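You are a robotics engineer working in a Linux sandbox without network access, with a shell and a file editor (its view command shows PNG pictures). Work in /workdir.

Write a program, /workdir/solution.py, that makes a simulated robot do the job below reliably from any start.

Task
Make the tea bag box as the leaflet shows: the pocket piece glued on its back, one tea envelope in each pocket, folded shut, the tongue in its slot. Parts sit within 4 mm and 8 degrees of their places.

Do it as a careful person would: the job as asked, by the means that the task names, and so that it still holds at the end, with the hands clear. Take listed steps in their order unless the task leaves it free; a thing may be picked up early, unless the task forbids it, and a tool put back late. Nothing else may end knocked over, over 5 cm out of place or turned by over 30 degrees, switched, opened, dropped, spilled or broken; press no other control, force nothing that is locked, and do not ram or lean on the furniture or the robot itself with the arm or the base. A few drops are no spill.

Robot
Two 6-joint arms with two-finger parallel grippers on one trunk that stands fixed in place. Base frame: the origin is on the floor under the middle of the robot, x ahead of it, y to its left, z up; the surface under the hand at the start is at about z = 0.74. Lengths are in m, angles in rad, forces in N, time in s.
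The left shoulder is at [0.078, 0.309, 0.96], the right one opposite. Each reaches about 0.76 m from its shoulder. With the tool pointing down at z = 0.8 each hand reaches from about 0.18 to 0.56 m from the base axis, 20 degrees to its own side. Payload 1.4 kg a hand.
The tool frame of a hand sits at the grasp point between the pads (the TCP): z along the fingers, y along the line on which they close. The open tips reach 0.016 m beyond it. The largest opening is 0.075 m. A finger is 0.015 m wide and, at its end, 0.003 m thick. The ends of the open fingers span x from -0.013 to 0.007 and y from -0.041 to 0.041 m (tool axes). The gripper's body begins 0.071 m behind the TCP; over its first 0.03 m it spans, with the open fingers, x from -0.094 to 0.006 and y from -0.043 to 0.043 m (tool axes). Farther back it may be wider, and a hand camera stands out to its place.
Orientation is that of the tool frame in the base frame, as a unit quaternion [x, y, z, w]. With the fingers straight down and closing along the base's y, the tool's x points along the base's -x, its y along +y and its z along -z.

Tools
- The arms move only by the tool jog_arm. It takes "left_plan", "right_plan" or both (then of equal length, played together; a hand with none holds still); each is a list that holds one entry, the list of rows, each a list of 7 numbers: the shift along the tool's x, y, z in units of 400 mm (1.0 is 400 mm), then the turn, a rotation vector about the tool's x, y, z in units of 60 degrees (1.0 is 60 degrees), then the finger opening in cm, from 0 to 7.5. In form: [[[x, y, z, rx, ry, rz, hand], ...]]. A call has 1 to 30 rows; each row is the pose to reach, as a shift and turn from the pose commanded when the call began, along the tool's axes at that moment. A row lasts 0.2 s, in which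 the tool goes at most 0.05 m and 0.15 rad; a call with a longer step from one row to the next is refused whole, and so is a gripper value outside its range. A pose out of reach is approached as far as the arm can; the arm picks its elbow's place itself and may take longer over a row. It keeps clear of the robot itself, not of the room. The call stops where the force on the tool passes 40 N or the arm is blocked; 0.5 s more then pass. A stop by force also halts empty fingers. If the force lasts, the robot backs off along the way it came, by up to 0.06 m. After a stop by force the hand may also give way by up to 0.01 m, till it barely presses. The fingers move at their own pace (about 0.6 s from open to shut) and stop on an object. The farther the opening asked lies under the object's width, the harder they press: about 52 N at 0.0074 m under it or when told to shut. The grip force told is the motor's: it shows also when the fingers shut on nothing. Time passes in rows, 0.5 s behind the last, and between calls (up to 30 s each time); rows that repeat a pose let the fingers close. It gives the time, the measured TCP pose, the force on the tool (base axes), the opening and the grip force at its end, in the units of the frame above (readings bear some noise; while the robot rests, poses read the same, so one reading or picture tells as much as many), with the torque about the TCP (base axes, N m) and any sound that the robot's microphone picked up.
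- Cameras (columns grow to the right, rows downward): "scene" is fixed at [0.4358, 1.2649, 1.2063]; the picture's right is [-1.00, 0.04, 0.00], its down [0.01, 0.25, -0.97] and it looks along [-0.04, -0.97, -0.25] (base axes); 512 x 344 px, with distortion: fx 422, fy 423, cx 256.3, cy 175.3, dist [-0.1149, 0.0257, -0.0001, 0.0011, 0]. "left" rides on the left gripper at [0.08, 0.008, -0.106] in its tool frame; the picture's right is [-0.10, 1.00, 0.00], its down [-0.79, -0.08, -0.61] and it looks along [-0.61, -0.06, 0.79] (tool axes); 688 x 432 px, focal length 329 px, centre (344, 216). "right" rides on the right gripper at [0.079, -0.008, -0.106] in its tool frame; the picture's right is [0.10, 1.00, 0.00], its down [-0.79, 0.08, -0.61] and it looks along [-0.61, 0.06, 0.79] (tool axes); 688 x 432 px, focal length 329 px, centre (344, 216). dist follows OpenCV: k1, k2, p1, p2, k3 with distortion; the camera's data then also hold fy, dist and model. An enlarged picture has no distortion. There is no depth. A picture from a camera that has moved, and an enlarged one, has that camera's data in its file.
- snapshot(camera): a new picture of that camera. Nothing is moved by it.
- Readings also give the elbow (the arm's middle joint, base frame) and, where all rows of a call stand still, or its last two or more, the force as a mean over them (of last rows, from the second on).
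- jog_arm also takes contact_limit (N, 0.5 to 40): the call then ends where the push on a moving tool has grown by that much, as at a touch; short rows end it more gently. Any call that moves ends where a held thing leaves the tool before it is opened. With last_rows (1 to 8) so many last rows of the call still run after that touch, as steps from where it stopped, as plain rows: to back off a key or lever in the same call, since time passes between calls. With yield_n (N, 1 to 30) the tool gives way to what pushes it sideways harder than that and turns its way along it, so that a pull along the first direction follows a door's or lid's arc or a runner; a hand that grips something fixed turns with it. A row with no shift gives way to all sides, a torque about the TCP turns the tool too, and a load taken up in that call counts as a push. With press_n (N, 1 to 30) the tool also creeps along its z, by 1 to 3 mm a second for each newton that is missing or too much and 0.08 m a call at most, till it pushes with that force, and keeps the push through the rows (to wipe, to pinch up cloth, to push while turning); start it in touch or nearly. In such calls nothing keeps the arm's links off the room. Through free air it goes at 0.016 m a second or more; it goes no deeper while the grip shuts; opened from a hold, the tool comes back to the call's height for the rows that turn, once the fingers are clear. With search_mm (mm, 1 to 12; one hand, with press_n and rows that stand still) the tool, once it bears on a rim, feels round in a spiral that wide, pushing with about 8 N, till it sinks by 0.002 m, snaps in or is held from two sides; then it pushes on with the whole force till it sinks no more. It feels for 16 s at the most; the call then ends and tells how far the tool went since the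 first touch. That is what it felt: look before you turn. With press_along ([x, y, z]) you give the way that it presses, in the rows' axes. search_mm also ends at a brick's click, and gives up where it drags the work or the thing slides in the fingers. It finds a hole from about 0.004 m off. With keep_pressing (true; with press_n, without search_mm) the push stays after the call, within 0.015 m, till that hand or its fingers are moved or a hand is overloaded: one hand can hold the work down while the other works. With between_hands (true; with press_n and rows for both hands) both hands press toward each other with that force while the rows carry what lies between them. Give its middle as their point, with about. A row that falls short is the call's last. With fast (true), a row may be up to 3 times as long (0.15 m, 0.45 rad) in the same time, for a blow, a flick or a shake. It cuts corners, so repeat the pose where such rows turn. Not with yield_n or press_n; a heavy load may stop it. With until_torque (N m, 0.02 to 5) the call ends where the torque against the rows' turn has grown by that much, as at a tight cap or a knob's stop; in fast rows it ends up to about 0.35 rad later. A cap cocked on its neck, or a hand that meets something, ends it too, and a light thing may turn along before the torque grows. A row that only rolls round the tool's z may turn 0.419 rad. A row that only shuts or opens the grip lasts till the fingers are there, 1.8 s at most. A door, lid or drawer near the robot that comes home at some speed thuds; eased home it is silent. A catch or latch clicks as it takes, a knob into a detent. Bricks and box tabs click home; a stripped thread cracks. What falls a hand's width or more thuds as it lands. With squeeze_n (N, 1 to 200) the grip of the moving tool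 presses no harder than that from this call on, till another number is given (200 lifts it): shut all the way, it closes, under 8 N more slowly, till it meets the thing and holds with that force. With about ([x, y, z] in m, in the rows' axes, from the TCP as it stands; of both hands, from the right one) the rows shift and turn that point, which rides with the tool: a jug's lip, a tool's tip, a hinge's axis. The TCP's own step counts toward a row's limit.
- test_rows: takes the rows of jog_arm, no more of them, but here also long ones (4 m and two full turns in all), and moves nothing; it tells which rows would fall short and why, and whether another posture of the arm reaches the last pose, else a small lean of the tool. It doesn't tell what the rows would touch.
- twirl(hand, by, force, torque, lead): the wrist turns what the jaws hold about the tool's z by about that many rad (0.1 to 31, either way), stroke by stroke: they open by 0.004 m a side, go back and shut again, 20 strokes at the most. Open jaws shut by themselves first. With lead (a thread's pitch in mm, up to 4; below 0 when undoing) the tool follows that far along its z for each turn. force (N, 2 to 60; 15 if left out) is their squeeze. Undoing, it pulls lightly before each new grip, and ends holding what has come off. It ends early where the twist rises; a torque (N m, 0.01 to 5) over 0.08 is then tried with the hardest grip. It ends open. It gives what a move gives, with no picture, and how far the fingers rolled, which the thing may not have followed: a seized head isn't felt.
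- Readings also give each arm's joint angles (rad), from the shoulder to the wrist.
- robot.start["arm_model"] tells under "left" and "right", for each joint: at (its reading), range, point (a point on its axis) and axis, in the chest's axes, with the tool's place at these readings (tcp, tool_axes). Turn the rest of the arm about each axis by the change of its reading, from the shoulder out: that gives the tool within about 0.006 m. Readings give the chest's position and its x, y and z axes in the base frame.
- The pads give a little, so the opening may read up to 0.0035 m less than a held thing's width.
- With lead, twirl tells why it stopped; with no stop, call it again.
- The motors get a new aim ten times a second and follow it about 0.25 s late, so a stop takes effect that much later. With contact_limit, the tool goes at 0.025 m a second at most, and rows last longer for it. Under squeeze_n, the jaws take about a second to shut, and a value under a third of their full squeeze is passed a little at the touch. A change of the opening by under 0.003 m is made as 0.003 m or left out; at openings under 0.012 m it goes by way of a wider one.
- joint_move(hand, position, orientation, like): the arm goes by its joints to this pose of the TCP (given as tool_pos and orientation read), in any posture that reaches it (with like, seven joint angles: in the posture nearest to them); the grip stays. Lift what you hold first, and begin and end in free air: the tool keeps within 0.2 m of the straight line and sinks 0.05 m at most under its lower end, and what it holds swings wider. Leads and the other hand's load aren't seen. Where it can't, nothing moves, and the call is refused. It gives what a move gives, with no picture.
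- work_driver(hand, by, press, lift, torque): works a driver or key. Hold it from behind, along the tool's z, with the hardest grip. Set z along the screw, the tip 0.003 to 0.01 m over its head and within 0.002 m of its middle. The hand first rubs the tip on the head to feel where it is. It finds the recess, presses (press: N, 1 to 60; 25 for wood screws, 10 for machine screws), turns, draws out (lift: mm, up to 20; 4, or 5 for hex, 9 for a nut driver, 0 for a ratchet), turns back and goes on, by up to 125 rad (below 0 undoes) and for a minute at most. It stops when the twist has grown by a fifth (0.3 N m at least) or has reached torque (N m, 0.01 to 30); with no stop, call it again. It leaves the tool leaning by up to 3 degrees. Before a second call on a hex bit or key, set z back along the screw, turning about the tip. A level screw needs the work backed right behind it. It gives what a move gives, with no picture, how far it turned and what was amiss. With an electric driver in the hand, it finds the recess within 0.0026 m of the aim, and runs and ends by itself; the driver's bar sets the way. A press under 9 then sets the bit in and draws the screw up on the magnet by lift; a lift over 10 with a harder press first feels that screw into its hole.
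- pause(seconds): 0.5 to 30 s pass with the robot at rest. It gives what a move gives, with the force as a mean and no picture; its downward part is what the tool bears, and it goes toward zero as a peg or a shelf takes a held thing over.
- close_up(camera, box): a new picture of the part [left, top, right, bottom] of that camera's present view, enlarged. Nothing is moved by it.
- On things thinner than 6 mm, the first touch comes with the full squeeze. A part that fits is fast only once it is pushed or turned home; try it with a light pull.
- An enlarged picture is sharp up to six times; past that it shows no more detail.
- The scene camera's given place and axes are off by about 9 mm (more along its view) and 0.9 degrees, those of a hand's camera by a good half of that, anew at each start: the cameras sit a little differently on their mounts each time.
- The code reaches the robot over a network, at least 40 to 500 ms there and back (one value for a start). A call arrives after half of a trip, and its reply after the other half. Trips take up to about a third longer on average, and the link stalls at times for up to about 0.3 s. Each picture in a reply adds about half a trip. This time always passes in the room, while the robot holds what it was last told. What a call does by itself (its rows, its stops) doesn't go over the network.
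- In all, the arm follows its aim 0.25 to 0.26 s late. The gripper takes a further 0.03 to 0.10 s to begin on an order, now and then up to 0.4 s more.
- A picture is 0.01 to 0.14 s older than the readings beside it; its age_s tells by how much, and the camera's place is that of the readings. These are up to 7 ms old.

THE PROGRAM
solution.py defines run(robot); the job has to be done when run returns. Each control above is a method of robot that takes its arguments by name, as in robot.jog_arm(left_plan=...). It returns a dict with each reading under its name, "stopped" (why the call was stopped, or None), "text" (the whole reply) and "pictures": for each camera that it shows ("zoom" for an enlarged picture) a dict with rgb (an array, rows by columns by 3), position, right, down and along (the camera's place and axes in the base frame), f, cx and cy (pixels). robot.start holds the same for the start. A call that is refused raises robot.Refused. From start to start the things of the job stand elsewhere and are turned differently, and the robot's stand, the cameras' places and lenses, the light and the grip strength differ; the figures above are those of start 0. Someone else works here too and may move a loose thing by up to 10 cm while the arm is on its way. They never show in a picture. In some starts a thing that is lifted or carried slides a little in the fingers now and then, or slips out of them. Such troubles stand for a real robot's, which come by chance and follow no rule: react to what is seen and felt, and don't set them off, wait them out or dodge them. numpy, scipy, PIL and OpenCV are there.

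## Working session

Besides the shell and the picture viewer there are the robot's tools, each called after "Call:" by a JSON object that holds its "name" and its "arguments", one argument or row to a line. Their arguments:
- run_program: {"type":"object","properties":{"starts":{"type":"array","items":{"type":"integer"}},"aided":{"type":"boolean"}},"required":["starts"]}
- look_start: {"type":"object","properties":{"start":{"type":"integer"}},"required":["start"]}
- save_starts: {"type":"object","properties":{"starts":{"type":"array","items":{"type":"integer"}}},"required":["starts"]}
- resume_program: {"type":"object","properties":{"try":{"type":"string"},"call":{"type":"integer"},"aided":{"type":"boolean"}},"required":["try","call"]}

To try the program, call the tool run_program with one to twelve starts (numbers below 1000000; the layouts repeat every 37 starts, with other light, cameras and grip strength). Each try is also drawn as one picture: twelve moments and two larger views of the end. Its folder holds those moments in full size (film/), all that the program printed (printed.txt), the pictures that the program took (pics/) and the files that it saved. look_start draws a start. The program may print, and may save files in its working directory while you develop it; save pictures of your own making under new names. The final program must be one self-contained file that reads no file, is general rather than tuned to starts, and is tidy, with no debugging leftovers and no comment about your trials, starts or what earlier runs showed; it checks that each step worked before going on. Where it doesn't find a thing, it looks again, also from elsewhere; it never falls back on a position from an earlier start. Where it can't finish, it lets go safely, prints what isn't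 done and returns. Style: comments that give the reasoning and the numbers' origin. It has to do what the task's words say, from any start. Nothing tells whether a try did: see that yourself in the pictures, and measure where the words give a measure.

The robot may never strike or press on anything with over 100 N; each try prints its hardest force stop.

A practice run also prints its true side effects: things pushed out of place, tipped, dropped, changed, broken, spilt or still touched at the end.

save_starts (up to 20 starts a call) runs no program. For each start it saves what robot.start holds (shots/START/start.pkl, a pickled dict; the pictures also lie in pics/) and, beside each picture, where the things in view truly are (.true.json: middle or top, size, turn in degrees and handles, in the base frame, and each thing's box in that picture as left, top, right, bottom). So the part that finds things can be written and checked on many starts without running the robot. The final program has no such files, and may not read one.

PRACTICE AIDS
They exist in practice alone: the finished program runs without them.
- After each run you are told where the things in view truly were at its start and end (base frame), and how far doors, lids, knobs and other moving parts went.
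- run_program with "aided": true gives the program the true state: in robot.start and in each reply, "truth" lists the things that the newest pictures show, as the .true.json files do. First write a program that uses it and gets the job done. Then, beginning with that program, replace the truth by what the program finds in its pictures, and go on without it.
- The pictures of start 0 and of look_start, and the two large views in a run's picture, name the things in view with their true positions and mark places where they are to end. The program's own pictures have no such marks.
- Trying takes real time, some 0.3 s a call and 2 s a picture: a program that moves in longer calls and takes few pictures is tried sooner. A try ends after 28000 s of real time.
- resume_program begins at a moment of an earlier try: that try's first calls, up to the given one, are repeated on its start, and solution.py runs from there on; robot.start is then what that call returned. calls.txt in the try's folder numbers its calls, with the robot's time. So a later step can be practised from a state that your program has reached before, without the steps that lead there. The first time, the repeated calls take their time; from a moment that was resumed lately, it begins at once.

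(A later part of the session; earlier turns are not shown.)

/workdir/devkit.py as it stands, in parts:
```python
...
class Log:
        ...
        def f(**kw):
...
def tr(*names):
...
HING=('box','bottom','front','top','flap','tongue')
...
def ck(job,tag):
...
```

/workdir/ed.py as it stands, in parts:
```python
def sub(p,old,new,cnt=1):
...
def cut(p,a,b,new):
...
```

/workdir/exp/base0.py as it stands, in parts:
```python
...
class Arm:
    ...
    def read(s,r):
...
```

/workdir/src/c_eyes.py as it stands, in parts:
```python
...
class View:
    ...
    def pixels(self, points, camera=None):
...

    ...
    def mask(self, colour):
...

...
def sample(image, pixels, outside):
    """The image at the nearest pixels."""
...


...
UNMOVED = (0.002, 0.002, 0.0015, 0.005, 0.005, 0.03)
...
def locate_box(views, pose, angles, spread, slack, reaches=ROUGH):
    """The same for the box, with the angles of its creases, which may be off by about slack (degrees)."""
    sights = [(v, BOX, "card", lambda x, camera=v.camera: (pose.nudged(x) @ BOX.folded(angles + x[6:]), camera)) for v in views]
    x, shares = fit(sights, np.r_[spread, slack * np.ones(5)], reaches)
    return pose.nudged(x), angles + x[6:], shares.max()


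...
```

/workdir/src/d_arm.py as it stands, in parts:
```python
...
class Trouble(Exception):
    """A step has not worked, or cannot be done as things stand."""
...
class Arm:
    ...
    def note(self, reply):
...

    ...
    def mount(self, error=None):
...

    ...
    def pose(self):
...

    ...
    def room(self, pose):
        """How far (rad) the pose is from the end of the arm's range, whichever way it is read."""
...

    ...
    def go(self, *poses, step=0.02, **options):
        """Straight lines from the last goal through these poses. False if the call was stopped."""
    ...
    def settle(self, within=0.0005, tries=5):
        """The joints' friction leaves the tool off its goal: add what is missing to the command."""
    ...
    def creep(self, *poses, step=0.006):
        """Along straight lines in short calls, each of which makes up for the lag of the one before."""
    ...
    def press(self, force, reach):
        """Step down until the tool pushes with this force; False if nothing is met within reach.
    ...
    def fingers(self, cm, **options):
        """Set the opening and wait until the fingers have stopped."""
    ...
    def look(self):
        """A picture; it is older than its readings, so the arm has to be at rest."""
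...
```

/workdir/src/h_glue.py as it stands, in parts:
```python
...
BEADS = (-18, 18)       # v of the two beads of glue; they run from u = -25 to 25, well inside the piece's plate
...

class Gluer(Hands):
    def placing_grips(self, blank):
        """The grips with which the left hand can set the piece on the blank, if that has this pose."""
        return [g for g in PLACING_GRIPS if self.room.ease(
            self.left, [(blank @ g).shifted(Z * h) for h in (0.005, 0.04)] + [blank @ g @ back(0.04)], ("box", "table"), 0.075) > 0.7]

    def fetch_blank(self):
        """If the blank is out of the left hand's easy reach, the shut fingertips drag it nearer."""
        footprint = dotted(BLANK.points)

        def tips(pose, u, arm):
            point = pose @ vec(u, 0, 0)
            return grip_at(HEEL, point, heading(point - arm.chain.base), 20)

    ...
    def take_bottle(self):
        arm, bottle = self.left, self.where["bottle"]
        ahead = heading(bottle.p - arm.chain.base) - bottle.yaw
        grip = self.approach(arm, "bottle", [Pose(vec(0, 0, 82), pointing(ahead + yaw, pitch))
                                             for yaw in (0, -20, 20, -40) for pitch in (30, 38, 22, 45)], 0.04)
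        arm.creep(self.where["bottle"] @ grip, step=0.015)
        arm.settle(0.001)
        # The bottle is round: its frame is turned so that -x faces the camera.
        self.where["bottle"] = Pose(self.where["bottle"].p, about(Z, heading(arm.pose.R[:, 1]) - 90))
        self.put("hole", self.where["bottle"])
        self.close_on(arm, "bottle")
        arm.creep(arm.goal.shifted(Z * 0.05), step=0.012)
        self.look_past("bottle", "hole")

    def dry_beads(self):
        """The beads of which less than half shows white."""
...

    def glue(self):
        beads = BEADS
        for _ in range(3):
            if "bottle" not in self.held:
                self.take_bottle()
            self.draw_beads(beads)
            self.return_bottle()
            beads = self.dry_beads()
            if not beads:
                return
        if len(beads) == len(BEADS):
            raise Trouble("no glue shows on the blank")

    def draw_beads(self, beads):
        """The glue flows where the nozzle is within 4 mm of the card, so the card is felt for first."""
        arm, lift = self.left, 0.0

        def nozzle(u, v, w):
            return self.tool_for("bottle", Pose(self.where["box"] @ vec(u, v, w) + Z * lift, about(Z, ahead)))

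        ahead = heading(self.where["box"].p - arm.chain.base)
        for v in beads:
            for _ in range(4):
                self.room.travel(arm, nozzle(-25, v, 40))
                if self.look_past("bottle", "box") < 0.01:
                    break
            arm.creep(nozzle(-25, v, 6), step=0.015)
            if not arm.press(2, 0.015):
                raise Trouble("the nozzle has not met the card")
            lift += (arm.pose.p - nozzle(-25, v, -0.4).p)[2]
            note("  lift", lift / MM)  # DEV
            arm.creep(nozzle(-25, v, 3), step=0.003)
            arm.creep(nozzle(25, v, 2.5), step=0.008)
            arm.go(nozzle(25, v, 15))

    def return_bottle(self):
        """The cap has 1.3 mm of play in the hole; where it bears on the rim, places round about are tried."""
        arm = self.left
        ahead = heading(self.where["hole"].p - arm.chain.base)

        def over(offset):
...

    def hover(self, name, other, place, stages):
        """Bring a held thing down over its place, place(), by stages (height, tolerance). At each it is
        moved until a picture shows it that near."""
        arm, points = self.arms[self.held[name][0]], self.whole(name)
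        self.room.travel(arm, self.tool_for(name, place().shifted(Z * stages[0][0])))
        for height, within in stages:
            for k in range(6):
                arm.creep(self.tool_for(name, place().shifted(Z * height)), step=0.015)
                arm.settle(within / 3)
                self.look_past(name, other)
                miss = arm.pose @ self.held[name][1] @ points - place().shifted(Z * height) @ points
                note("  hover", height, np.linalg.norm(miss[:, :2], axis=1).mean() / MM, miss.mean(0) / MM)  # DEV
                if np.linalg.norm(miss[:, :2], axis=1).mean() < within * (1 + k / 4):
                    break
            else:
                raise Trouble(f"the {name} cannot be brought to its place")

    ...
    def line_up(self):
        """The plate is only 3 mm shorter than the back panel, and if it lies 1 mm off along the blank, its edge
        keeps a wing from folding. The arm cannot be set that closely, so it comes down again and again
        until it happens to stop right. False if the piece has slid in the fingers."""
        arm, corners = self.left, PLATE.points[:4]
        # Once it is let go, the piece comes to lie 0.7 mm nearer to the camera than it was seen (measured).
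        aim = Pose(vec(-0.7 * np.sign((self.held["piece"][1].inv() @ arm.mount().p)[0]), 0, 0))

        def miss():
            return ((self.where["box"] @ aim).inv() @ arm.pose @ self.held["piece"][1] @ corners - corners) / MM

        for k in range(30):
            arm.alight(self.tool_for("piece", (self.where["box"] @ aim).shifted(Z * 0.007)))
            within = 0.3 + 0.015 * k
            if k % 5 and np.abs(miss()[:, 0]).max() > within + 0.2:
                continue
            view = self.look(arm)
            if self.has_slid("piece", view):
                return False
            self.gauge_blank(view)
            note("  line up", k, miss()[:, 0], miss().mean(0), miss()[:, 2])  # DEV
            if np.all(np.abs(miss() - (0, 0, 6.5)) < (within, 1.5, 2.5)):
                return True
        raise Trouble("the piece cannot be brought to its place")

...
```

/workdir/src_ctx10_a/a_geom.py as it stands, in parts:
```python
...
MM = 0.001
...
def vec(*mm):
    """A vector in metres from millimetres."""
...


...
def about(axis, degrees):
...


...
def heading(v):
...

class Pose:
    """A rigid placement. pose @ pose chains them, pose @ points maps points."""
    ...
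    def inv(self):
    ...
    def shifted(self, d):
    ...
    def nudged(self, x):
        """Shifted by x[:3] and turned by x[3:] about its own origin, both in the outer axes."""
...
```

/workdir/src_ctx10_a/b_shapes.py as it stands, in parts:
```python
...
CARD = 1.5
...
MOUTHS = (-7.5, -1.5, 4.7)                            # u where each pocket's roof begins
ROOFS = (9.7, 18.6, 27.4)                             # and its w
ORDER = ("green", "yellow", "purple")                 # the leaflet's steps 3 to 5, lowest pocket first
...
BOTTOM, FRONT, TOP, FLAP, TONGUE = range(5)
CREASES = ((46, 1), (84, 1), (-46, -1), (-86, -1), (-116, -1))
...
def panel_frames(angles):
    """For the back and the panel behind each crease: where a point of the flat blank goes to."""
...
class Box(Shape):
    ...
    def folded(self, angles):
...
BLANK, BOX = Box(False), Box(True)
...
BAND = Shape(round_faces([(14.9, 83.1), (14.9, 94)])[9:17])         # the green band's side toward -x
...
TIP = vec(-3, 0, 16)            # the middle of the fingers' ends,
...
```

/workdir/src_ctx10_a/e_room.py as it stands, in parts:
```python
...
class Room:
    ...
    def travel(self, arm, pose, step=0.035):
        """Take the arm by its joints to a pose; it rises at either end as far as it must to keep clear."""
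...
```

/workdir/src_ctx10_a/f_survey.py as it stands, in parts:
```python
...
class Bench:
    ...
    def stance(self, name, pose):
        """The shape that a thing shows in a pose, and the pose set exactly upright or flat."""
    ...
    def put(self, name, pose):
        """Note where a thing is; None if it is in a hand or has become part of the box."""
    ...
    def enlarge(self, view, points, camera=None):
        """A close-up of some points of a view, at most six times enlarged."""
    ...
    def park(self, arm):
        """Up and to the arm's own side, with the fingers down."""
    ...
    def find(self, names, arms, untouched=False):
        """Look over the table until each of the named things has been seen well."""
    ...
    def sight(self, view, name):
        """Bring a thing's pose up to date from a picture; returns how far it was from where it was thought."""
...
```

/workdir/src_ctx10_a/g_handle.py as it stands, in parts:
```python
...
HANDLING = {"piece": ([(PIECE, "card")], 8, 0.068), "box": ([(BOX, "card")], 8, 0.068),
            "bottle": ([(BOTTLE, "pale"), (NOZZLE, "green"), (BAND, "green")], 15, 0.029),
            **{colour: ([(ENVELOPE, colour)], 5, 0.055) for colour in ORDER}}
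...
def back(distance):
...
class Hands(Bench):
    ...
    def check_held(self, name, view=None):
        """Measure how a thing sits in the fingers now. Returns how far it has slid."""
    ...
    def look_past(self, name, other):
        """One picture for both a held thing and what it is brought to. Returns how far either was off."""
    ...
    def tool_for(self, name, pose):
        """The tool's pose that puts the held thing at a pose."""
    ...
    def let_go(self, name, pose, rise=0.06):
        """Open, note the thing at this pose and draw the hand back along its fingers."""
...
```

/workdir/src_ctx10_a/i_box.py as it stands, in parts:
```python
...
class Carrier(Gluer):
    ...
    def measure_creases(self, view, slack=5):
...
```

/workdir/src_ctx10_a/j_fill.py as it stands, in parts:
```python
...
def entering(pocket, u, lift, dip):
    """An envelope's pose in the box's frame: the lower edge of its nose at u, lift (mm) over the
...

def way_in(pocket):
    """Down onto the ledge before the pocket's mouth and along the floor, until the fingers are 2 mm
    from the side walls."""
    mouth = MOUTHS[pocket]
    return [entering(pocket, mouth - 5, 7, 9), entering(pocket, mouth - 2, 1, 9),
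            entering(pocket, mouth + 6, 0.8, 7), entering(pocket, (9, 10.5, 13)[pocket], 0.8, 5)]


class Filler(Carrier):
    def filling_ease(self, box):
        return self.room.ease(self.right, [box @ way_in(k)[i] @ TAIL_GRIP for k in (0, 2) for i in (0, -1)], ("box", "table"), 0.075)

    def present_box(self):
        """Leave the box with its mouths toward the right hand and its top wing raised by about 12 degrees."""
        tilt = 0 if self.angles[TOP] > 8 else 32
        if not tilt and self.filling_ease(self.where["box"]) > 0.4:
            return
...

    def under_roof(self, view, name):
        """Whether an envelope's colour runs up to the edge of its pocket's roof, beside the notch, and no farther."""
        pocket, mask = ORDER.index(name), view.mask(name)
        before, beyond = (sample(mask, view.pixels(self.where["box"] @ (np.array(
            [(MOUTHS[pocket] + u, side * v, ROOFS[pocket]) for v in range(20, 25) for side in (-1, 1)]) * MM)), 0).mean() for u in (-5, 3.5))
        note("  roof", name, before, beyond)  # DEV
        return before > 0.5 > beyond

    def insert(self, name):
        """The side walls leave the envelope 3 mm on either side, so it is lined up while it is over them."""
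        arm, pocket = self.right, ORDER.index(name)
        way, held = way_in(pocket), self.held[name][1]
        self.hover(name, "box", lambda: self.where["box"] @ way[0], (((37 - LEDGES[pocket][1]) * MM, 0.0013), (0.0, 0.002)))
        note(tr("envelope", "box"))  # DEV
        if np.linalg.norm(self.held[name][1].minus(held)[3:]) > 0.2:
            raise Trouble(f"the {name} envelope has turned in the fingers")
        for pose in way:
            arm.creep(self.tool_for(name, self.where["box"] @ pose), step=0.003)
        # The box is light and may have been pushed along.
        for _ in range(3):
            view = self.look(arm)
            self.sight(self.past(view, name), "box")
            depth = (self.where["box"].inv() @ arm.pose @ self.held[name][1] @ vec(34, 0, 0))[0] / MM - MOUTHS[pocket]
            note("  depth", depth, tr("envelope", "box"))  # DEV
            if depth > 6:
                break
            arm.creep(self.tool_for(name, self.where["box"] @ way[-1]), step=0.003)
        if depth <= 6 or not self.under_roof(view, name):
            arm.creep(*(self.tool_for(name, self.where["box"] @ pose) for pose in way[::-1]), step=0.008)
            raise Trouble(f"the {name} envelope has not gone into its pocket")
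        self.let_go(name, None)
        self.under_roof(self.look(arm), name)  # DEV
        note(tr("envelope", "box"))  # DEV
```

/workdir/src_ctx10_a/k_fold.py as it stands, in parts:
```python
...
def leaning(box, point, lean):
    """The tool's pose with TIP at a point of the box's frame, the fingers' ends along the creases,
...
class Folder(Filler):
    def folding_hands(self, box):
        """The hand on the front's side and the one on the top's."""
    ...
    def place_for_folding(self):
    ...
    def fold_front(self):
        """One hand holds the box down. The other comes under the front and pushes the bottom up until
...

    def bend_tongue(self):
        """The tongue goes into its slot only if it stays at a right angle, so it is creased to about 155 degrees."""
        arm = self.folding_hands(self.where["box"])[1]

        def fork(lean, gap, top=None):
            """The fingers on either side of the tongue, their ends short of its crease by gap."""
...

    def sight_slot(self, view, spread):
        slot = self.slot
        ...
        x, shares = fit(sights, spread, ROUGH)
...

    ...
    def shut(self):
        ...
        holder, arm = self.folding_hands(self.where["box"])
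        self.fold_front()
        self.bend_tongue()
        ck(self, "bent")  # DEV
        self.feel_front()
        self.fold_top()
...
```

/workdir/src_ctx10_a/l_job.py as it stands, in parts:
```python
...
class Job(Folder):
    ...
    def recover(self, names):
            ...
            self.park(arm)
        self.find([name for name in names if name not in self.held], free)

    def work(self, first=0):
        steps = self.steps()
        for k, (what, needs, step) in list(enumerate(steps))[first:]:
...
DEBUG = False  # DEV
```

```bash
cd /workdir && cp -r src src_ctx11_a && ls runs | tail -22 && for d in runs/068*; do echo $d; grep -h "  home" $d/out.txt | head -4 | cut -c1-110; done; cat o s; sed -n 45,133p src/c_eyes.py
```

```text
052_start0
053_start0
054_start0
055_start0
056_start0
057_start0
058_start0
059_start17
059_start7
060_start7
061_start7
062_start0
063_start0
064_start0
065_start0
066_start0
067_start0
068_start1
068_start2
068_start3
068_start4
069_start0
runs/068_start1
#233 t406   home [0. 0. 0.] [-0.33 -0.26 11.87] [-1.4 -0.7 6.2]
#236 t410   home [2. 0. 0.] [ 2.2 0.45 11.77] [-2.2 0.3 5.6]
#243 t418   home [1.41 1.41 0. ] [ 1.5 1.94 10.97] [-0.6 0. 7.2]
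#259 t438   home [0. 2. 0.] [-0.04 1.15 1.04] [-1.4 -0.4 7.7]
runs/068_start2
#257 t337   home [0. 0. 0.] [ 9.15 -0.75 8.25] [-0.2 -0.1 6. ]
#276 t353   home [2. 0. 0.] [ 7.79 -1.52 -1.28] [-1. -0.2 5.9]
#345 t430   home [0. 0. 0.] [ 1.73 -1.41 9.92] [-0.6 0.5 6.5]
#361 t443   home [2. 0. 0.] [ 1.14 -0.44 -0.12] [-0.1 -0.3 7. ]
runs/068_start3
#260 t385   home [0. 0. 0.] [ 0.42 -0.06 6.03] [1.4 0.9 7. ]
#273 t400   home [2. 0. 0.] [1.52 0.03 6.43] [1.3 0.6 6. ]
#285 t413   home [1.41 1.41 0. ] [0.7 1.87 6.76] [ 1.3 -0.2 5.5]
#299 t428   home [0. 2. 0.] [-0.1 1.87 5.99] [ 1.1 -0.6 7.3]
runs/068_start4
#242 t312   home [0. 0. 0.] [ 0.94 -0.56 11.06] [ 0.1 -0.6 5.5]
#248 t316   home [2. 0. 0.] [ 4.72 -0.27 10.64] [-0.9 -0.6 6.2]
#266 t330   home [1.41 1.41 0. ] [5.66 2.28 0.23] [-1.1 -0.8 6.5]
#!/bin/bash
# print the log of the newest (or the named) run
d=$(ls -d /workdir/runs/${1}* | tail -1); echo $d; grep -v ' spot \| view \|   left \|   right \|^    \| sight \| unmoved \|  ease ' $d/out.txt | cut -c1-${2:-200}
#!/bin/bash
# summary of all starts of a run
for d in $(ls -d /workdir/runs/${1}*); do echo "== $(basename $d)"; grep -E 'TROUBLE|CRASH|Error|PIECE OFF|  shut [0-9]| bent |heard|end cpu|!!' $d/out.txt | sed 's/box=.*\[\x27  File/ [File/' | cut -c1-${2:-170}; grep DONE $d/out.txt | tail -1 | cut -c1-60; done
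        camera = camera or self.camera
        points = points[(camera.inv() @ points)[:, 2] > 0.005]
        if len(points) > 2:
            corners = np.clip(self.pixels(points, camera), -20000, 20000).astype(np.int32)
            cv2.fillConvexPoly(self.hidden, cv2.convexHull(corners), 1)
            cv2.polylines(self.hidden, [cv2.convexHull(corners)], True, 1, round(2 * margin * self.zoom) + 1)

    def pixels(self, points, camera=None):
        d = (camera or self.camera).inv() @ points
        return self.centre + self.f * d[..., :2] / np.maximum(d[..., 2:], 0.002)

    def rays(self, pixels):
        d = (np.asarray(pixels, float) - self.centre) / self.f
        return np.concatenate([d, np.ones_like(d[..., :1])], -1) @ self.camera.R.T

    def on_level(self, pixels, z):
        """Where the lines of sight through these pixels meet a height."""
        rays, eye = self.rays(pixels), self.camera.p
        return eye + rays * (z - eye[2]) / np.minimum(rays[..., 2:], -0.02)

    def tint(self, colour):
        return self.colours @ np.float32(TINTS[colour][0])

    def mask(self, colour):
        _, low, high = TINTS[colour]
        within = ((self.colours[..., :2] > low) & (self.colours[..., :2] < high)).all(2)
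        within &= (self.rgb.max(2) > 25) | (colour == "dark")
        return ((self.tint(colour) > 1) & within & (self.hidden == 0)).astype(np.uint8)

    def shown(self, points, camera=None):
        """The share of these points that the picture shows, or would show from another place."""
        return np.mean(sample(self.hidden, self.pixels(points, camera), 1) == 0)

    def silhouette(self, shape, points, camera=None, scale=1.0):
        corners = (np.clip(self.pixels(points, camera), -20000, 20000) + 0.5) * scale - 0.5
        corners = np.round(corners * 16).astype(np.int32)
        image = np.zeros([round(n * scale) for n in self.hidden.shape], np.uint8)
        for face in shape.faces:
            cv2.fillConvexPoly(image, corners[face], 1, cv2.LINE_8, 4)
        return image

    def outline(self, shape, points, camera):
        """Samples of the model's outline, every 3 px: the edges' ends, the share of the way between
        them, the pixels and the outward normals."""
        ends = shape.edges[np.all((camera.inv() @ points)[shape.edges, 2] > 0.02, axis=1)]
        a, b = self.pixels(points, camera)[ends].transpose(1, 0, 2)
        length = np.linalg.norm(b - a, axis=1)
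        counts = np.clip(np.round(length / 3), 0, 300).astype(int)
        which = np.repeat(np.arange(len(ends)), counts)
        share = (np.arange(len(which)) - np.repeat(np.cumsum(counts) - counts, counts) + 0.5) / counts[which]
        ends, normals = ends[which], (b - a)[which, ::-1] * (1, -1) / length[which, None]
        pixels = self.pixels(along(points, ends, share), camera)
        keep = sample(self.hidden, pixels, 1) == 0
        ends, share, pixels, normals = ends[keep], share[keep], pixels[keep], normals[keep]
        # Drawn three times as large, the silhouette tells to half a pixel which edges bound it.
        drawn = self.silhouette(shape, points, camera, 3.0)
        left, right = (sample(drawn, (pixels + s * normals + 0.5) * 3 - 0.5, 1) for s in (0.5, -0.5))
        keep = np.nonzero(left != right)[0]
        keep = keep[np.unique(np.round(pixels[keep] / 2.5), axis=0, return_index=True)[1]]
        return ends[keep], share[keep], pixels[keep], normals[keep] * np.where(left[keep] > 0, -1, 1)[:, None]

    def edges(self, colour, pixels, normals, reach):
        """How far along each normal the colour falls off most steeply; nan where it doesn't."""
        steps = np.arange(-reach - 4, reach + 4.1, 0.5)
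        line, rows = pixels[:, None] + steps[:, None] * normals[:, None], np.arange(len(pixels))
        fall, even = (-2 * gaussian_filter1d(map_coordinates(image, [line[..., 1], line[..., 0]], order=1, mode="nearest"),
                                             1.6, axis=1, order=1)
                      for image in (np.minimum(self.tint(colour), 2.2), self.linear @ np.float32(TINTS[colour][0])))
        fall[cv2.dilate(sample(self.hidden, line, 1), np.ones((1, 7), np.uint8)) > 0] = 0
        best = 8 + np.argmax((fall * (1 - 0.5 * (steps / (reach + 3)) ** 2))[:, 8:-8], axis=1)
        found = (fall[rows, best] > 0.15) & (fall[rows, best - 1] > 0) & (fall[rows, best + 1] > 0)
        # In the ratios a dark thing seems a pixel smaller all round; the linear colours put that right.
        best += np.argmax(even[rows[:, None], best[:, None] + np.arange(-3, 4)], axis=1) - 3
        a, b, c = (even[rows, best + k] for k in (-1, 0, 1))
        return np.where(found, steps[best] + np.clip(0.25 * (a - c) / np.minimum(a - 2 * b + c, -1e-9), -0.5, 0.5), np.nan)


def fingertips(views):
    """The pixels of the two fingers' apexes (left one first) in pictures taken with one opening. They
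    are the topmost points of what is dark in nearly all of them, within 22 px of their given place."""
    red = np.percentile([view.rgb[..., 0] for view in views], 70, axis=0).astype(np.float32)
    red, tips = cv2.GaussianBlur(cv2.resize(red, None, fx=4, fy=4, interpolation=cv2.INTER_CUBIC), (0, 0), 2), []
    for side in (-1, 1):
        guess = views[0].pixels(apex(side, views[0].opening), views[0].arm.given_mount)
        x0, y0 = np.round(4 * (guess - (34, 40))).astype(int)
        patch = red[y0:y0 + 4 * 86, x0:x0 + 4 * 68]
        dark, light = np.percentile(patch, 2), np.median(patch[:40])
        _, labels, stats, _ = cv2.connectedComponentsWithStats((patch < (dark + light) / 2).astype(np.uint8))
        rooted = [k for k in np.unique(labels[-1]) if k]
```

```bash
cd /workdir && for s in 1 2 3 4; do echo == $s; grep -h "sight hole\|held bottle\|sight bottle\|dots\|lift" runs/068_start$s/out.txt | cut -c1-150 | head -16; done
```

```text
== 1
#110 t219   sight bottle 0.5904 ([472.9 318.4 761.6] mm, [-0.2  0.1  0.2] deg) [0.12 2.12 1.55]
#151 t287   sight bottle 0.7717 ([468.8 319.1 762.8] mm, [0.1 0.1 0.5] deg) [-4.17 0.7 1.3 ]
#160 t298   sight bottle 0.6691 ([468.5 318.9 761.9] mm, [0.2 0.1 0.5] deg) [-0.23 -0.24 -0.92]
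#174 t321   held bottle 0.7407 ([43.3 -0.3 71.7] mm, [  -0.3 -149.9   -0.2] deg) [ 0.79 -0.29 1.72] [-0.16 -0.09 0.01]
#174 t321   sight hole 1.0 ([471.9 320.1 759.5] mm, [-0.   0.1  3. ] deg) [ 3.34 1.28 -2.42]
#186 t340   lift 0.0777
#208 t370   lift -0.0336
#227 t397   sight hole 1.0 ([472.3 320.  758.5] mm, [0.  0.1 3. ] deg) [ 0.46 -0.16 -0.99]
#264 t446   sight bottle 0.7197 ([469.4 320.9 762.5] mm, [0.1 0.1 2.9] deg) [-2.94 0.89 3.95]
#267 t451   dots [0.91 1. ]
== 2
#111 t174   sight bottle 0.7625 ([479.7 254.  760.6] mm, [ 0.1  0.1 -0.1] deg) [2.55 1.72 0.57]
#160 t239   sight bottle 0.7168 ([476.6 254.3 760.8] mm, [-0.  0. -0.] deg) [-3.12 0.28 0.2 ]
#168 t245   sight bottle 0.8095 ([476.7 253.9 760.9] mm, [0.2 0.  0.4] deg) [ 0.05 -0.46 0.15]
#180 t260   held bottle 0.6635 ([42.7 -0.1 71.1] mm, [  -0.  -151.2    0.3] deg) [-0.46 -0.08 0.93] [-0.5 -1.41 0.35]
#180 t260   sight hole 0.9231 ([478.5 254.1 760.6] mm, [-0.   0.  -5.7] deg) [ 1.88 0.19 -0.35]
#192 t273   lift 1.3231
#205 t286   held bottle 0.7177 ([47.  -0.4 69. ] mm, [  -0.1 -147.1   -0.3] deg) [ 4.29 -0.32 -2.09] [ 0.48 4.08 -0.19]
#216 t297   lift 0.136
#234 t316   held bottle 0.7064 ([54.3 -0.8 63.7] mm, [  -0.  -140.3   -0. ] deg) [ 7.26 -0.43 -5.34] [-0.19 6.8 0.11]
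#234 t316   sight hole 1.0 ([478.7 254.7 759.9] mm, [-0.   0.  -5.7] deg) [ 0.19 0.68 -0.7 ]
#239 t320   sight hole 0.9615 ([478.2 255.3 759.6] mm, [-0.  -0.  -5.7] deg) [-0.49 0.57 -0.27]
#280 t358   sight bottle 0.8496 ([476.6 254.6 760.2] mm, [-0.2  0.  -5.4] deg) [-1.63 -0.74 0.55]
#284 t363   dots [1. 0.09]
#288 t368   sight bottle 0.8051 ([476.9 253.9 760.8] mm, [-0.   0.1 -5.7] deg) [ 0.34 -0.64 0.66]
#292 t372   sight bottle 0.7721 ([476.8 253.9 760.8] mm, [ 0.1  0.1 -5.7] deg) [-0.17 -0.03 -0.05]
#304 t387   held bottle 0.6365 ([41.7  0.6 70.7] mm, [   0.1 -150.9    0.8] deg) [-0.12 0.55 0.2 ] [-0.58 -1. 0.33]
== 3
#121 t197   sight bottle 0.7174 ([574.  362.4 762.4] mm, [-0.   0.1  0.4] deg) [-5.4 1.88 2.42]
#170 t272   sight bottle 0.881 ([569.6 363.1 763.8] mm, [0.3 0.  0.4] deg) [-4.39 0.74 1.37]
#176 t279   sight bottle 0.791 ([569.8 362.3 764.1] mm, [0.3 0.1 0.4] deg) [ 0.16 -0.85 0.32]
#188 t297   held bottle 0.7049 ([42.6 -0.4 71.9] mm, [   0.1 -150.7   -0.1] deg) [-0.38 -0.4 1.74] [-0.29 -1.12 0.22]
#188 t297   sight hole 1.0 ([574.1 363.5 761.3] mm, [-0.   0.1  7. ] deg) [ 4.38 1.19 -2.86]
#191 t302   held bottle 0.6946 ([44.4 -0.1 75.1] mm, [   0.1 -151.2   -0.2] deg) [1.89 0.28 3.15] [ 0.03 -0.45 -0.03]
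#200 t313   lift 1.1596
#225 t343   lift 0.0855
#243 t366   sight hole 0.9474 ([574.6 363.5 759.7] mm, [0. 0. 7.] deg) [ 0.48 -0.03 -1.55]
#484 t636   held bottle 0.7881 ([78.6  0.4 41.9] mm, [   0.2 -115.3    0.3] deg) [ 34.12 0.55 -33.21] [-0.31 35.86 0.26]
== 4
#105 t169   sight bottle 0.6364 ([492.1 360.5 761.7] mm, [-0.1  0.2 -0.1] deg) [3.3 2. 1.72]
#148 t225   sight bottle 0.6719 ([489.7 359.8 761.7] mm, [ 0.   0.1 -0.2] deg) [-2.44 -0.7 0. ]
#156 t231   sight bottle 0.6364 ([489.5 360.5 762.2] mm, [-0.   0.  -0.3] deg) [-0.16 0.64 0.44]
#169 t246   held bottle 0.72 ([43.3 -0.2 71. ] mm, [  -0.2 -150.5   -0.2] deg) [ 0.68 -0.19 1.06] [-0.01 -0.55 -0.03]
#169 t246   sight hole 0.9286 ([492.2 360.4 760.6] mm, [-0.   0.   7.8] deg) [ 2.68 -0.06 -1.58]
#179 t256   lift 1.9371
#202 t276   lift 0.8203
#222 t295   held bottle 0.7836 ([48.3 -0.  68.2] mm, [  -0.2 -145.6   -0. ] deg) [ 4.99 0.18 -2.83] [-0.1 4.89 0.01]
#222 t295   sight hole 1.0 ([492.4 359.8 759.7] mm, [-0.   0.   7.8] deg) [ 0.17 -0.59 -0.84]
#230 t301   sight hole 1.0 ([492.6 360.2 760. ] mm, [-0.   0.   7.9] deg) [0.19 0.35 0.29]
#270 t336   sight bottle 0.6429 ([489.7 358.8 762. ] mm, [-0.1  0.   8.1] deg) [-2.87 -1.34 1.95]
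#273 t339   dots [1. 0.96]
```

```bash
cd /workdir; sed -n '/#180 /,/#284 /p' runs/068_start2/out.txt | cut -c1-130 | grep -v " ease " | head -30; cat > /tmp/a.py <<'E'
import pickle,numpy as np
np.set_printoptions(precision=1,suppress=True,linewidth=200)
L=pickle.load(open('/workdir/runs/068_start2/log.pkl','rb'))['log']
for n,name,kw,r in L:
    if 183<=n<=260 and 'left_tool_pos' in r and name=='jog_arm': print(n,np.array(r['left_tool_pos'])*1000,np.array(r['left_force']),round(r['left_width']*1000,1),round(r['left_gripper_force']))
E
python3 /tmp/a.py | awk 'NR%2==0'
```

```text
#180 t260   held bottle 0.6635 ([42.7 -0.1 71.1] mm, [  -0.  -151.2    0.3] deg) [-0.46 -0.08 0.93] [-0.5 -1.41 0.35]
#180 t260   sight hole 0.9231 ([478.5 254.1 760.6] mm, [-0.   0.  -5.7] deg) [ 1.88 0.19 -0.35]
#184 t266   unmoved 0 0.9739
#184 t266   sight box 0.967 ([352.2   8.3 741.3] mm, [  -0.1   -0.1 -136.5] deg) [-0.1 0.75 -0.21]
#192 t273   lift 1.3231
#205 t286   unmoved -2 0.7584
#205 t286   held bottle 0.7177 ([47.  -0.4 69. ] mm, [  -0.1 -147.1   -0.3] deg) [ 4.29 -0.32 -2.09] [ 0.48 4.08 -0.19]
#205 t286   sight box 0.9942 ([350.3   7.4 741.6] mm, [  -0.1   -0.  -136.7] deg) [-1.86 -0.89 0.35]
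#216 t297   lift 0.136
#234 t316   unmoved -5 0.595
#234 t316   held bottle 0.7064 ([54.3 -0.8 63.7] mm, [  -0.  -140.3   -0. ] deg) [ 7.26 -0.43 -5.34] [-0.19 6.8 0.11]
#234 t316   sight hole 1.0 ([478.7 254.7 759.9] mm, [-0.   0.  -5.7] deg) [ 0.19 0.68 -0.7 ]
#239 t320   unmoved 0 0.9834
#239 t320   sight hole 0.9615 ([478.2 255.3 759.6] mm, [-0.  -0.  -5.7] deg) [-0.49 0.57 -0.27]
#257 t337   home [0. 0. 0.] [ 9.15 -0.75 8.25] [-0.2 -0.1 6. ]
#276 t353   home [2. 0. 0.] [ 7.79 -1.52 -1.28] [-1. -0.2 5.9]
#280 t358   sight bottle 0.8496 ([476.6 254.6 760.2] mm, [-0.2  0.  -5.4] deg) [-1.63 -0.74 0.55]
#284 t363   sight box 0.9941 ([352.1   7.2 741.6] mm, [  -0.1    0.2 -136.6] deg) [ 1.81 -0.17 -0.07]
186 [359.2  49.5 836.2] [-1.5 -0.5  0.1] 29.2 12
188 [359.2  50.  822.6] [ 0.1 -1.3  0.4] 29.0 11
190 [359.   50.6 819.9] [-3.7  1.7  3.1] 29.2 11
192 [361.8  48.3 819.2] [-0.6 -0.4  4.6] 29.2 11
194 [358.1  49.7 821.6] [ 0.2 -1.7 -1.1] 29.0 11
196 [349.3  40.7 822.2] [-1.9  1.1 -0.9] 29.0 11
198 [339.2  30.9 822.7] [ 0.4  0.5 -0.6] 29.0 11
200 [329.   21.2 823.6] [ 0.   0.5 -1.1] 29.0 11
202 [324.8  16.4 834.8] [-1.2  0.6 -0.5] 29.0 11
206 [382.2  24.6 847.5] [ 0.2 -0.8 -0.4] 29.0 11
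208 [380.9  21.8 825.6] [ 0.  -1.1  0.2] 29.0 11
210 [381.3  21.8 822.8] [-0.3  0.9  0.8] 29.0 11
212 [380.5  22.5 819.8] [ 0.7 -0.2  0.4] 29.0 11
214 [382.   21.1 818.7] [ 0.3 -0.3  3.1] 29.0 11
216 [385.8  18.4 817.8] [-1.1  0.4  4.6] 29.0 11
218 [380.5  23.7 821.3] [ 1.6 -0.8 -2.6] 29.0 10
220 [369.8  13.1 821.9] [-0.4  0.6 -1.1] 29.0 11
222 [361.1   4.3 821.9] [ 1.2 -0.9 -0.4] 29.0 11
224 [352.7  -6.3 822.8] [1.5 0.2 1. ] 29.0 11
226 [347.7 -11.5 832.5] [-0.5  0.7 -0.7] 29.0 11
228 [475.5 259.8 881. ] [-1.  -0.4  0.3] 29.0 11
230 [476.7 259.  881.7] [ 3.3 -0.8 -0.4] 29.0 12
232 [476.5 259.2 881.5] [ 0.  -0.1 -1.8] 29.0 11
236 [475.9 261.1 878.8] [ 1.9 -0.3 -0.8] 29.0 11
240 [477.2 260.5 875.9] [-0.1  0.6  0.6] 29.0 11
242 [477.7 260.6 859.8] [-2.5  0.5  0.6] 29.0 11
244 [474.8 261.9 846.6] [0.2 0.5 1.1] 29.0 11
246 [475.8 262.1 845.5] [-1.5  0.1  0.1] 29.0 11
248 [476.7 260.8 846.6] [ 1.4  0.1 -0.1] 29.0 11
250 [475.5 261.5 845.2] [-2.2 -0.5  0.7] 29.0 11
252 [475.9 261.4 843.3] [-2.5  0.6  2.7] 29.0 11
254 [480.4 261.  842.9] [-0.6 -0.5  4.7] 29.0 10
256 [485.  260.8 842.3] [-3.1  1.1  3.5] 29.0 10
258 [476.8 262.  847. ] [ 0.6 -1.1 -2.2] 29.0 10
260 [477.1 261.4 846.9] [-0.7 -0.1  0.3] 29.0 11
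```

```bash
cd /workdir && cat > /tmp/e.py <<'E'
exec(open('/workdir/ed.py').read())
# piece aim
sub('h_glue.py','''        # Once it is let go, the piece comes to lie 0.7 mm nearer to the camera than it was seen (measured).
        aim = Pose(vec(-0.7 * np.sign((self.held["piece"][1].inv() @ arm.mount().p)[0]), 0, 0))''',
'''        # Once it is let go, the piece comes to lie a little nearer to the camera than it was seen (measured).
        aim = Pose(vec(-1.05 if (self.held["piece"][1].inv() @ arm.mount().p)[0] > 0 else 0.7, 0, 0))''')
sub('h_glue.py','within = 0.3 + 0.015 * k','within = 0.25 + 0.015 * k')
# bottle
sub('g_handle.py','(BAND, "green")], 15, 0.029)','(BAND, "green")], 28, 0.029)')
sub('h_glue.py','''        arm.creep(arm.goal.shifted(Z * 0.05), step=0.012)
        self.look_past("bottle", "hole")
''','''        taken = arm.pose
        arm.creep(arm.goal.shifted(Z * 0.05), step=0.012)
        self.look_past("bottle", "hole")
        # The way back is the way out, so that the errors of the arm and of the camera cancel.
        self.bottle_home, self.hole_seen = taken @ self.held["bottle"][1], self.where["hole"].p
''')
cut('h_glue.py','    def glue(self):','    def hover(self','''    def glue(self):
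        for _ in range(3):
            while self.beads:
                if "bottle" not in self.held:
                    self.take_bottle()
                self.draw_bead(self.beads[0])
                del self.beads[0]
            if "bottle" in self.held:
                self.return_bottle()
            self.beads = self.dry_beads()
            if not self.beads:
                return
        if len(self.beads) == len(BEADS):
            raise Trouble("no glue shows on the blank")

    def draw_bead(self, v):
        """The glue flows where the nozzle is within 4 mm of the card, so the card is felt for first."""
        arm, lift = self.left, 0.0

        def nozzle(u, w):
            return self.tool_for("bottle", Pose(self.where["box"] @ vec(u, v, w) + Z * lift, about(Z, ahead)))

        ahead = heading(self.where["box"].p - arm.chain.base)
        for _ in range(4):
            self.room.travel(arm, nozzle(-25, 40))
            if self.look_past("bottle", "box") < 0.01:
                break
        arm.creep(nozzle(-25, 6), step=0.015)
        if not arm.press(2, 0.015):
            raise Trouble("the nozzle has not met the card")
        lift = (arm.pose.p - nozzle(-25, -0.4).p)[2]
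        note("  lift", lift / MM)  # DEV
        arm.creep(nozzle(-25, 3), step=0.003)
        arm.creep(nozzle(25, 2.5), step=0.008)
        arm.go(nozzle(25, 15))

    def return_bottle(self):
        """The cap has 1.3 mm of play in the hole. Where it bears on the rim, 10 mm higher than at home,
        places round about are tried."""
        arm = self.left

        def home():
            moved = (self.where["hole"].p - self.hole_seen) * (1, 1, 0)
            raised = max(0, self.hole_seen[2] - self.bottle_home.p[2])      # it may have slid as it was lifted
            return self.bottle_home.shifted(moved * (np.linalg.norm(moved) > 0.004) + Z * raised)

        for _ in range(5):
            self.room.travel(arm, self.tool_for("bottle", home().shifted(Z * 0.045)))
            arm.settle()
            if self.look_past("bottle", "hole") < 0.003:
                break
        for offset in [np.zeros(3)] + [about(Z, a) @ vec(r, 0, 0) for r in (2, 4) for a in range(0, 360, 45)]:
            arm.creep(self.tool_for("bottle", home().shifted(offset + Z * 0.013)), step=0.008)
            arm.settle()
            arm.press(2, 0.02)
            short = (arm.pose @ self.held["bottle"][1]).p - home().p
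            note("  home", offset / MM, short / MM, arm.force)  # DEV
            if short[2] < 0.0045:
                break
            arm.go(arm.goal.shifted(Z * 0.008), step=0.008)
            self.check_held("bottle")
        else:
            raise Trouble("the bottle does not go into its holder")
        self.put("hole", None)
        self.let_go("bottle", self.stance("bottle", arm.pose @ self.held["bottle"][1])[1])
        self.sight(self.look(arm), "bottle")

''')
sub('h_glue.py','''class Gluer(Hands):
''','''class Gluer(Hands):
    def __init__(self, robot):
        super().__init__(robot)
        self.beads = list(BEADS)        # those that are still to be drawn

''')
# insertion
cut('j_fill.py','def way_in(pocket):','class Filler','''def way_in(pocket):
    """Aslant onto the ledge before the pocket's mouth, which forgives 3 mm along the way, and along the
    floor, until the fingers are 2 mm from the side walls."""
    mouth = MOUTHS[pocket]
    return [entering(pocket, mouth - 12, 6.8, 9), entering(pocket, mouth + 2, -0.5, 9),
            entering(pocket, mouth + 6, 0, 7), entering(pocket, (9, 10.5, 13)[pocket], 0.8, 5)]


''')
cut('j_fill.py','    def under_roof(self','    def insert(self','''    def over_roof(self, view, name):
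        """Whether an envelope's colour shows on its pocket's roof, beside the notch."""
        pocket = ORDER.index(name)
        roof = np.array([vec(MOUTHS[pocket] + 3.5, side * v, ROOFS[pocket]) for v in range(20, 25) for side in (-1, 1)])
        share = sample(view.mask(name), view.pixels(self.where["box"] @ roof), 0).mean()
        note("  roof", name, share)  # DEV
        return share > 0.5

''')
sub('j_fill.py','if depth <= 6 or not self.under_roof(view, name):','if depth <= 6 or self.over_roof(view, name):')
sub('j_fill.py','        self.under_roof(self.look(arm), name)  # DEV\n','')
sub('l_job.py','''        self.find([name for name in names if name not in self.held], free)
''','''        self.find([name for name in names if name not in self.held], free)
        for arm in free:
            self.park(arm)
''')
sub('c_eyes.py','''    """The same for the box, with the angles of its creases, which may be off by about slack (degrees)."""''','''    """The same for the box, with the angles of its creases, which may be off by about slack (degrees).
    The share is that of the last view."""''')
sub('c_eyes.py','return pose.nudged(x), angles + x[6:], shares.max()','return pose.nudged(x), angles + x[6:], shares[-1]')
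cut('k_fold.py','    def bend_tongue(self):','    def sight_slot(self','''    def fork(self, lean, gap, top=None):
        """The fingers on either side of the tongue, their ends short of its crease by gap; with top, the
        wing is taken to have that angle."""
        angles = self.angles if top is None else (0, 0, top, 0, 0)
        crease = panel_frames(angles)[FLAP + 1] @ vec(CREASES[TONGUE][0], 0, -CARD / 2)
        return leaning(self.where["box"], crease, lean) @ back(gap * MM)

    def measure_wing(self, arm):
        """From the inner side the tongue stands out against the table. It is small, so it is measured
        in a close-up, starting from several angles."""
        arm.opening = 2
        arm.go(self.fork(15, 45), step=0.015)
        view, box = self.look(arm), self.where["box"]
        zoom = self.enlarge(view, box @ BOX.folded(self.angles * (1, 1, 1, 1, 0))[BOX.panel > FLAP])
        fits = [locate_box([view, zoom], box, np.r_[self.angles[:TONGUE], guess], UNMOVED, (1, 1, 4, 2, 15)) for guess in (5, 50, 95)]
        box, angles, share = max(fits, key=lambda entry: entry[2])
        note("  wing", *[x for f in fits for x in (np.round(f[1][2:]), f[2])], tr(*HING))  # DEV
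        if share < 0.5:
            raise Trouble("the tongue is not to be made out")
        self.angles = angles
        self.put("box", box)

    def crease_tongue(self, arm):
        """It is taken between the fingertips and turned up; then the outer finger wipes it over and presses
        it down to about 160 degrees, from where it springs back to a right angle."""
        def wipe(u, w, lean):
            """The outer finger's inner edge at w, and at u from the crease of the flat flap."""
            return leaning(self.where["box"], vec(CREASES[TONGUE][0] + u, 0, w) + about(Y, lean) @ vec(6, 0, 0), lean)

        def st(tag): note(tag, tr(*HING), arm.force, ((self.where["box"].inv() @ arm.pose @ TIP) / MM + (116, 0, 0)))  # DEV
        lean = max(-50, self.angles[TOP:].sum() - 90)
        arm.opening = 1.6
        arm.go(self.fork(lean, 40), step=0.015)
        arm.creep(self.fork(lean, 14), step=0.015)
        arm.settle()
        self.measure_creases(self.look(arm), 2)
        arm.creep(self.fork(lean, 1.5), step=0.005)
        arm.fingers(0.3, squeeze_n=200)
        arm.creep(self.fork(22, 1.5), step=0.02)
        # The inner finger feels for the flap on the table, and then keeps just clear of it.
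        arm.fingers(1.2)
        arm.creep(wipe(-3.5, 8, 15))
        arm.settle()
        if not arm.press(2, 0.012):
            raise Trouble("the fingertips have not met the flap")
        w = 2.7 + (self.where["box"].inv() @ arm.pose @ TIP - about(Y, 15) @ vec(6, 0, 0))[2] / MM
        if DEBUG: self.robot.snapshot(camera=arm.hand); st(w)  # DEV
        arm.trim = np.zeros(6)
        arm.creep(wipe(-2, w, 15), wipe(5.5, w, 15), step=0.003)
        arm.settle()
        if DEBUG: self.robot.snapshot(camera=arm.hand); st("over")  # DEV
        arm.creep(wipe(5.5, w, 6), step=0.006)
        arm.settle()
        arm.press(4, 0.008)
        if DEBUG: self.robot.snapshot(camera=arm.hand); st("pressed")  # DEV
        arm.trim = np.zeros(6)
        arm.go(wipe(-4, w + 4, 10), wipe(-6, 25, 12), step=0.005)
        self.angles[TOP:] = 5, 0, 90

    def raise_wing(self, arm):
        """By the tongue, so far that it stays at about 13 degrees. The crease's friction keeps the tongue on
        the side it came from, so the hand leans inward as the wing goes back."""
        arm.creep(self.fork(8, 16), step=0.015)
        arm.settle()
        arm.creep(self.fork(8, 2.5))
        arm.fingers(0, squeeze_n=8)
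        arm.creep(self.fork(13, 2.5, 15), self.fork(20, 2.5, 32), self.fork(22, 2.5, 12), step=0.01)
        arm.fingers(1.6)
        arm.go(self.fork(22, 15, 12), step=0.008)
        self.angles[TOP:TONGUE] = 13, 1

    def bend_tongue(self):
        """The tongue goes into its slot only if it stays at about a right angle, and the wing has to
        stand so high that a finger gets under it."""
        arm = self.folding_hands(self.where["box"])[1]
        for _ in range(8):
            self.measure_wing(arm)
            if self.angles[TONGUE] < 75:
                self.crease_tongue(arm)
            elif self.angles[TOP] < 9:
                self.raise_wing(arm)
            else:
                return
        raise Trouble("the tongue does not stay bent")

''')
sub('k_fold.py','''        self.fold_front()
        self.bend_tongue()
''','''        self.fold_front()
        ck(self, "front")  # DEV
        self.bend_tongue()
''')
E
python3 /tmp/e.py && cat > m4.py <<'E'
def main(job):
    job.place_for_folding()
    job.fold_front()
    ck(job,"front")
    global DEBUG; DEBUG=True
    job.bend_tongue()
    ck(job,"bent")
E
python3 build.py m4.py 068_start1 s8
```

```text
resume 068_start1 call 700
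```

Call:
{"name": "resume_program", "arguments": {
  "try": "068_start1",
  "call": 700,
  "aided": true
}}

```text
start 1: the program ran to its end; ended at 1515 s after 249 calls; force stops 0; side effects: cozy front is still touched; picture: runs/070_start1/film.png
truly, at the start (base frame, m): tea bag box middle [0.417, 0.046, 0.741], turned -130.0 degrees; pleated pocket piece middle [0.331, 0.342, 0.792], turned -99.0 degrees; tea envelope middle [0.473, -0.244, 0.782], turned -95.0 degrees; tea envelope middle [0.294, -0.227, 0.782], turned -95.0 degrees; tea envelope middle [0.384, -0.235, 0.782], turned -95.0 degrees; tea bag box front middle [0.319, 0.129, 0.741], turned to 0.0 degrees (shut 90.0, open 0.0); tea bag box bottom middle [0.367, 0.088, 0.741], turned to 0.0 degrees (shut 90.0, open 0.0); sachet board middle [0.384, -0.235, 0.753], turned -95.0 degrees; craft glue middle [0.472, 0.319, 0.814], turned -99.0 degrees; tea bag box top middle [0.467, 0.003, 0.741], turned to 0.0 degrees (shut 90.0, open 0.0); glue board middle [0.388, 0.333, 0.765], turned -99.0 degrees; tea bag box flap middle [0.493, -0.019, 0.741], turned to 0.0 degrees (shut 90.0, open 0.0); tea bag box tongue middle [0.508, -0.032, 0.741], turned to 0.0 degrees (shut 90.0, open 0.0)
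truly, at the end (base frame, m): tea bag box middle [0.431, 0.012, 0.741], turned -8.0 degrees; pleated pocket piece middle [0.431, 0.012, 0.759], turned -8.0 degrees; tea envelope middle [0.427, 0.004, 0.745], turned -8.0 degrees; tea envelope middle [0.427, 0.004, 0.754], turned -8.0 degrees; tea envelope middle [0.428, 0.004, 0.763], turned -8.0 degrees; tea bag box bottom middle [0.425, -0.033, 0.76], turned to 91.6 degrees (shut 90.0, open 0.0); tea bag box front middle [0.431, 0.012, 0.778], turned to 89.2 degrees (shut 90.0, open 0.0); tea bag box tongue middle [0.447, 0.125, 0.757], turned to 98.8 degrees (shut 90.0, open 0.0); tea bag box flap middle [0.445, 0.111, 0.75], turned to 0.9 degrees (shut 90.0, open 0.0); tea bag box top middle [0.44, 0.077, 0.744], turned to 9.4 degrees (shut 90.0, open 0.0); craft glue middle [0.473, 0.32, 0.814], turned -99.0 degrees; sachet board middle [0.385, -0.231, 0.753], turned -94.0 degrees; glue board middle [0.388, 0.333, 0.765], turned -99.0 degrees; leaflet middle [0.724, -0.022, 0.873], turned -78.0 degrees
truly, parts that move: tea bag box front turns from 90 (shut) to 0 (open) degrees: 0 at the start, 0 to 90 on the way, 89.2 at the end; tea bag box bottom turns from 90 (shut) to 0 (open) degrees: 0 at the start, 0 to 91.7 on the way, 91.6 at the end; tea bag box top turns from 90 (shut) to 0 (open) degrees: 0 at the start, 0 to 29.4 on the way, 9.4 at the end; tea bag box flap turns from 90 (shut) to 0 (open) degrees: 0 at the start, -1.9 to 4.8 on the way, 0.9 at the end; tea bag box tongue turns from 90 (shut) to 0 (open) degrees: 0 at the start, 0 to 170.9 on the way, 98.8 at the end
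```

```bash
cd /workdir && ./o 070 230 | sed 's/box=[^ ]* *[^ ]* *[^ ]* *[^ ]*\/[^ ]* //' | tail -32
```

```text
/workdir/runs/070_start1
#700 t1139   places 1.0363
#700 t1139   places 1.0
#700 t1139   box [('left', 1), ('left', 3), ('right', 0), ('right', 2)] ([394.2 -18.3 741.5] mm, [  0.    0.  122.4] deg)
#719 t1178   shut on box 0.0678 6.6 [-0.7 -0.1 0.3]
#724 t1185   held box 0.8733 ([-13.6  -0.1  22.4] mm, [-179.9   -0.4    0.4] deg) [-1.69 -0.09 1.32] [0.06 0.16 0.1 ]
#730 t1194   box [('right', 1), ('right', 3)] ([428.    7.1 741.5] mm, [ -0.   -0.  -99.2] deg)
#748 t1225   shut on box 0.0674 10.8 [-0.7 0. 1.8]
#753 t1235   held box 0.8503 ([-13.9   0.4  22.8] mm, [179.8   0.    0.7] deg) [-2.15 0.43 1.07] [-0.04 -0.47 -0.08]
#765 t1258   creases 0.9512 ([429.7   8.3 741.9] mm, [  0.    0.  -99.3] deg) [25.93 0.01 10.28 3.73 -0.99] flap=1.2 tongue=0.2 top=12.0 bottom=25.9 front=0.1
#784 t1284   holding left [ 0.53 -2.11 -1.92] [-1.1 1.4 6.4]
#786 t1285   creases 0.8997 ([428.5   7.9 740.2] mm, [  0.1  -0.  -99.6] deg) [25.79 0.49 10.34 4.65 -0.8 ] top=12.0 flap=1.2 tongue=0.2 bottom=25.9 front=0.1
#833 t1351   holding right [-0.96 -1.49 0.24] [-2.4 -5.6 7.7]
#837 t1357   creases 0.896 ([431.4  10.8 740.9] mm, [  0.3  -0.2 -98.8] deg) [90.83 89.9 11.23 3.05 -0.88] bottom=91.6 front=89.1 flap=1.1 tongue=0.2 top=11.9
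#837 t1357 == checkpoint front
#842 t1364   wing [12. 2. 13.] 0.8182 [12. 2. 14.] 0.8182 [ 12. 2. 102.] 0.767 bottom=91.6 front=89.1 tongue=0.2 flap=1.1 top=11.9
#852 t1380   creases 0.8537 ([429.5  10.  740.1] mm, [  0.2  -0.2 -99. ] deg) [90.84 89.54 12.19 -0.82 9.98] tongue=0.2 bottom=91.6 front=89.2 flap=1.1 top=11.9
#875 t1411 7.0087 tongue=85.4 flap=-0.1 bottom=91.6 front=89.2 top=-0.0 [ 3.3 -2.3 5.8] [2.31 0.4 2.76]
#886 t1425 over flap=-0.1 tongue=137.1 bottom=91.6 front=89.2 top=0.0 [-0.7 0.5 -0.6] [12.23 0.19 5.85]
#899 t1441 pressed flap=0.0 tongue=170.9 bottom=91.6 front=89.2 top=-0.0 [ 2.3 -1.3 8.9] [12.7 -0.02 0.7 ]
#904 t1448   wing [ 5. -0. 5.] 0.6918 [ 5. -0. 105.] 0.8725 [ 5. -0. 126.] 0.8691 bottom=91.6 front=89.2 tongue=100.8 flap=-0.7 top=5.4
#929 t1484   wing [8. 1. 5.] 0.6991 [ 8. 1. 101.] 0.8921 [ 8. 1. 102.] 0.8892 bottom=91.6 front=89.2 tongue=99.8 flap=0.7 top=7.5
#949 t1513   wing [10. 1. 5.] 0.6983 [ 10. 1. 100.] 0.8844 [ 10. 1. 102.] 0.8844 bottom=91.6 front=89.2 tongue=98.8 flap=0.9 top=9.4
#949 t1513 == checkpoint bent
#949 t1513 end cpu 17.0857
```

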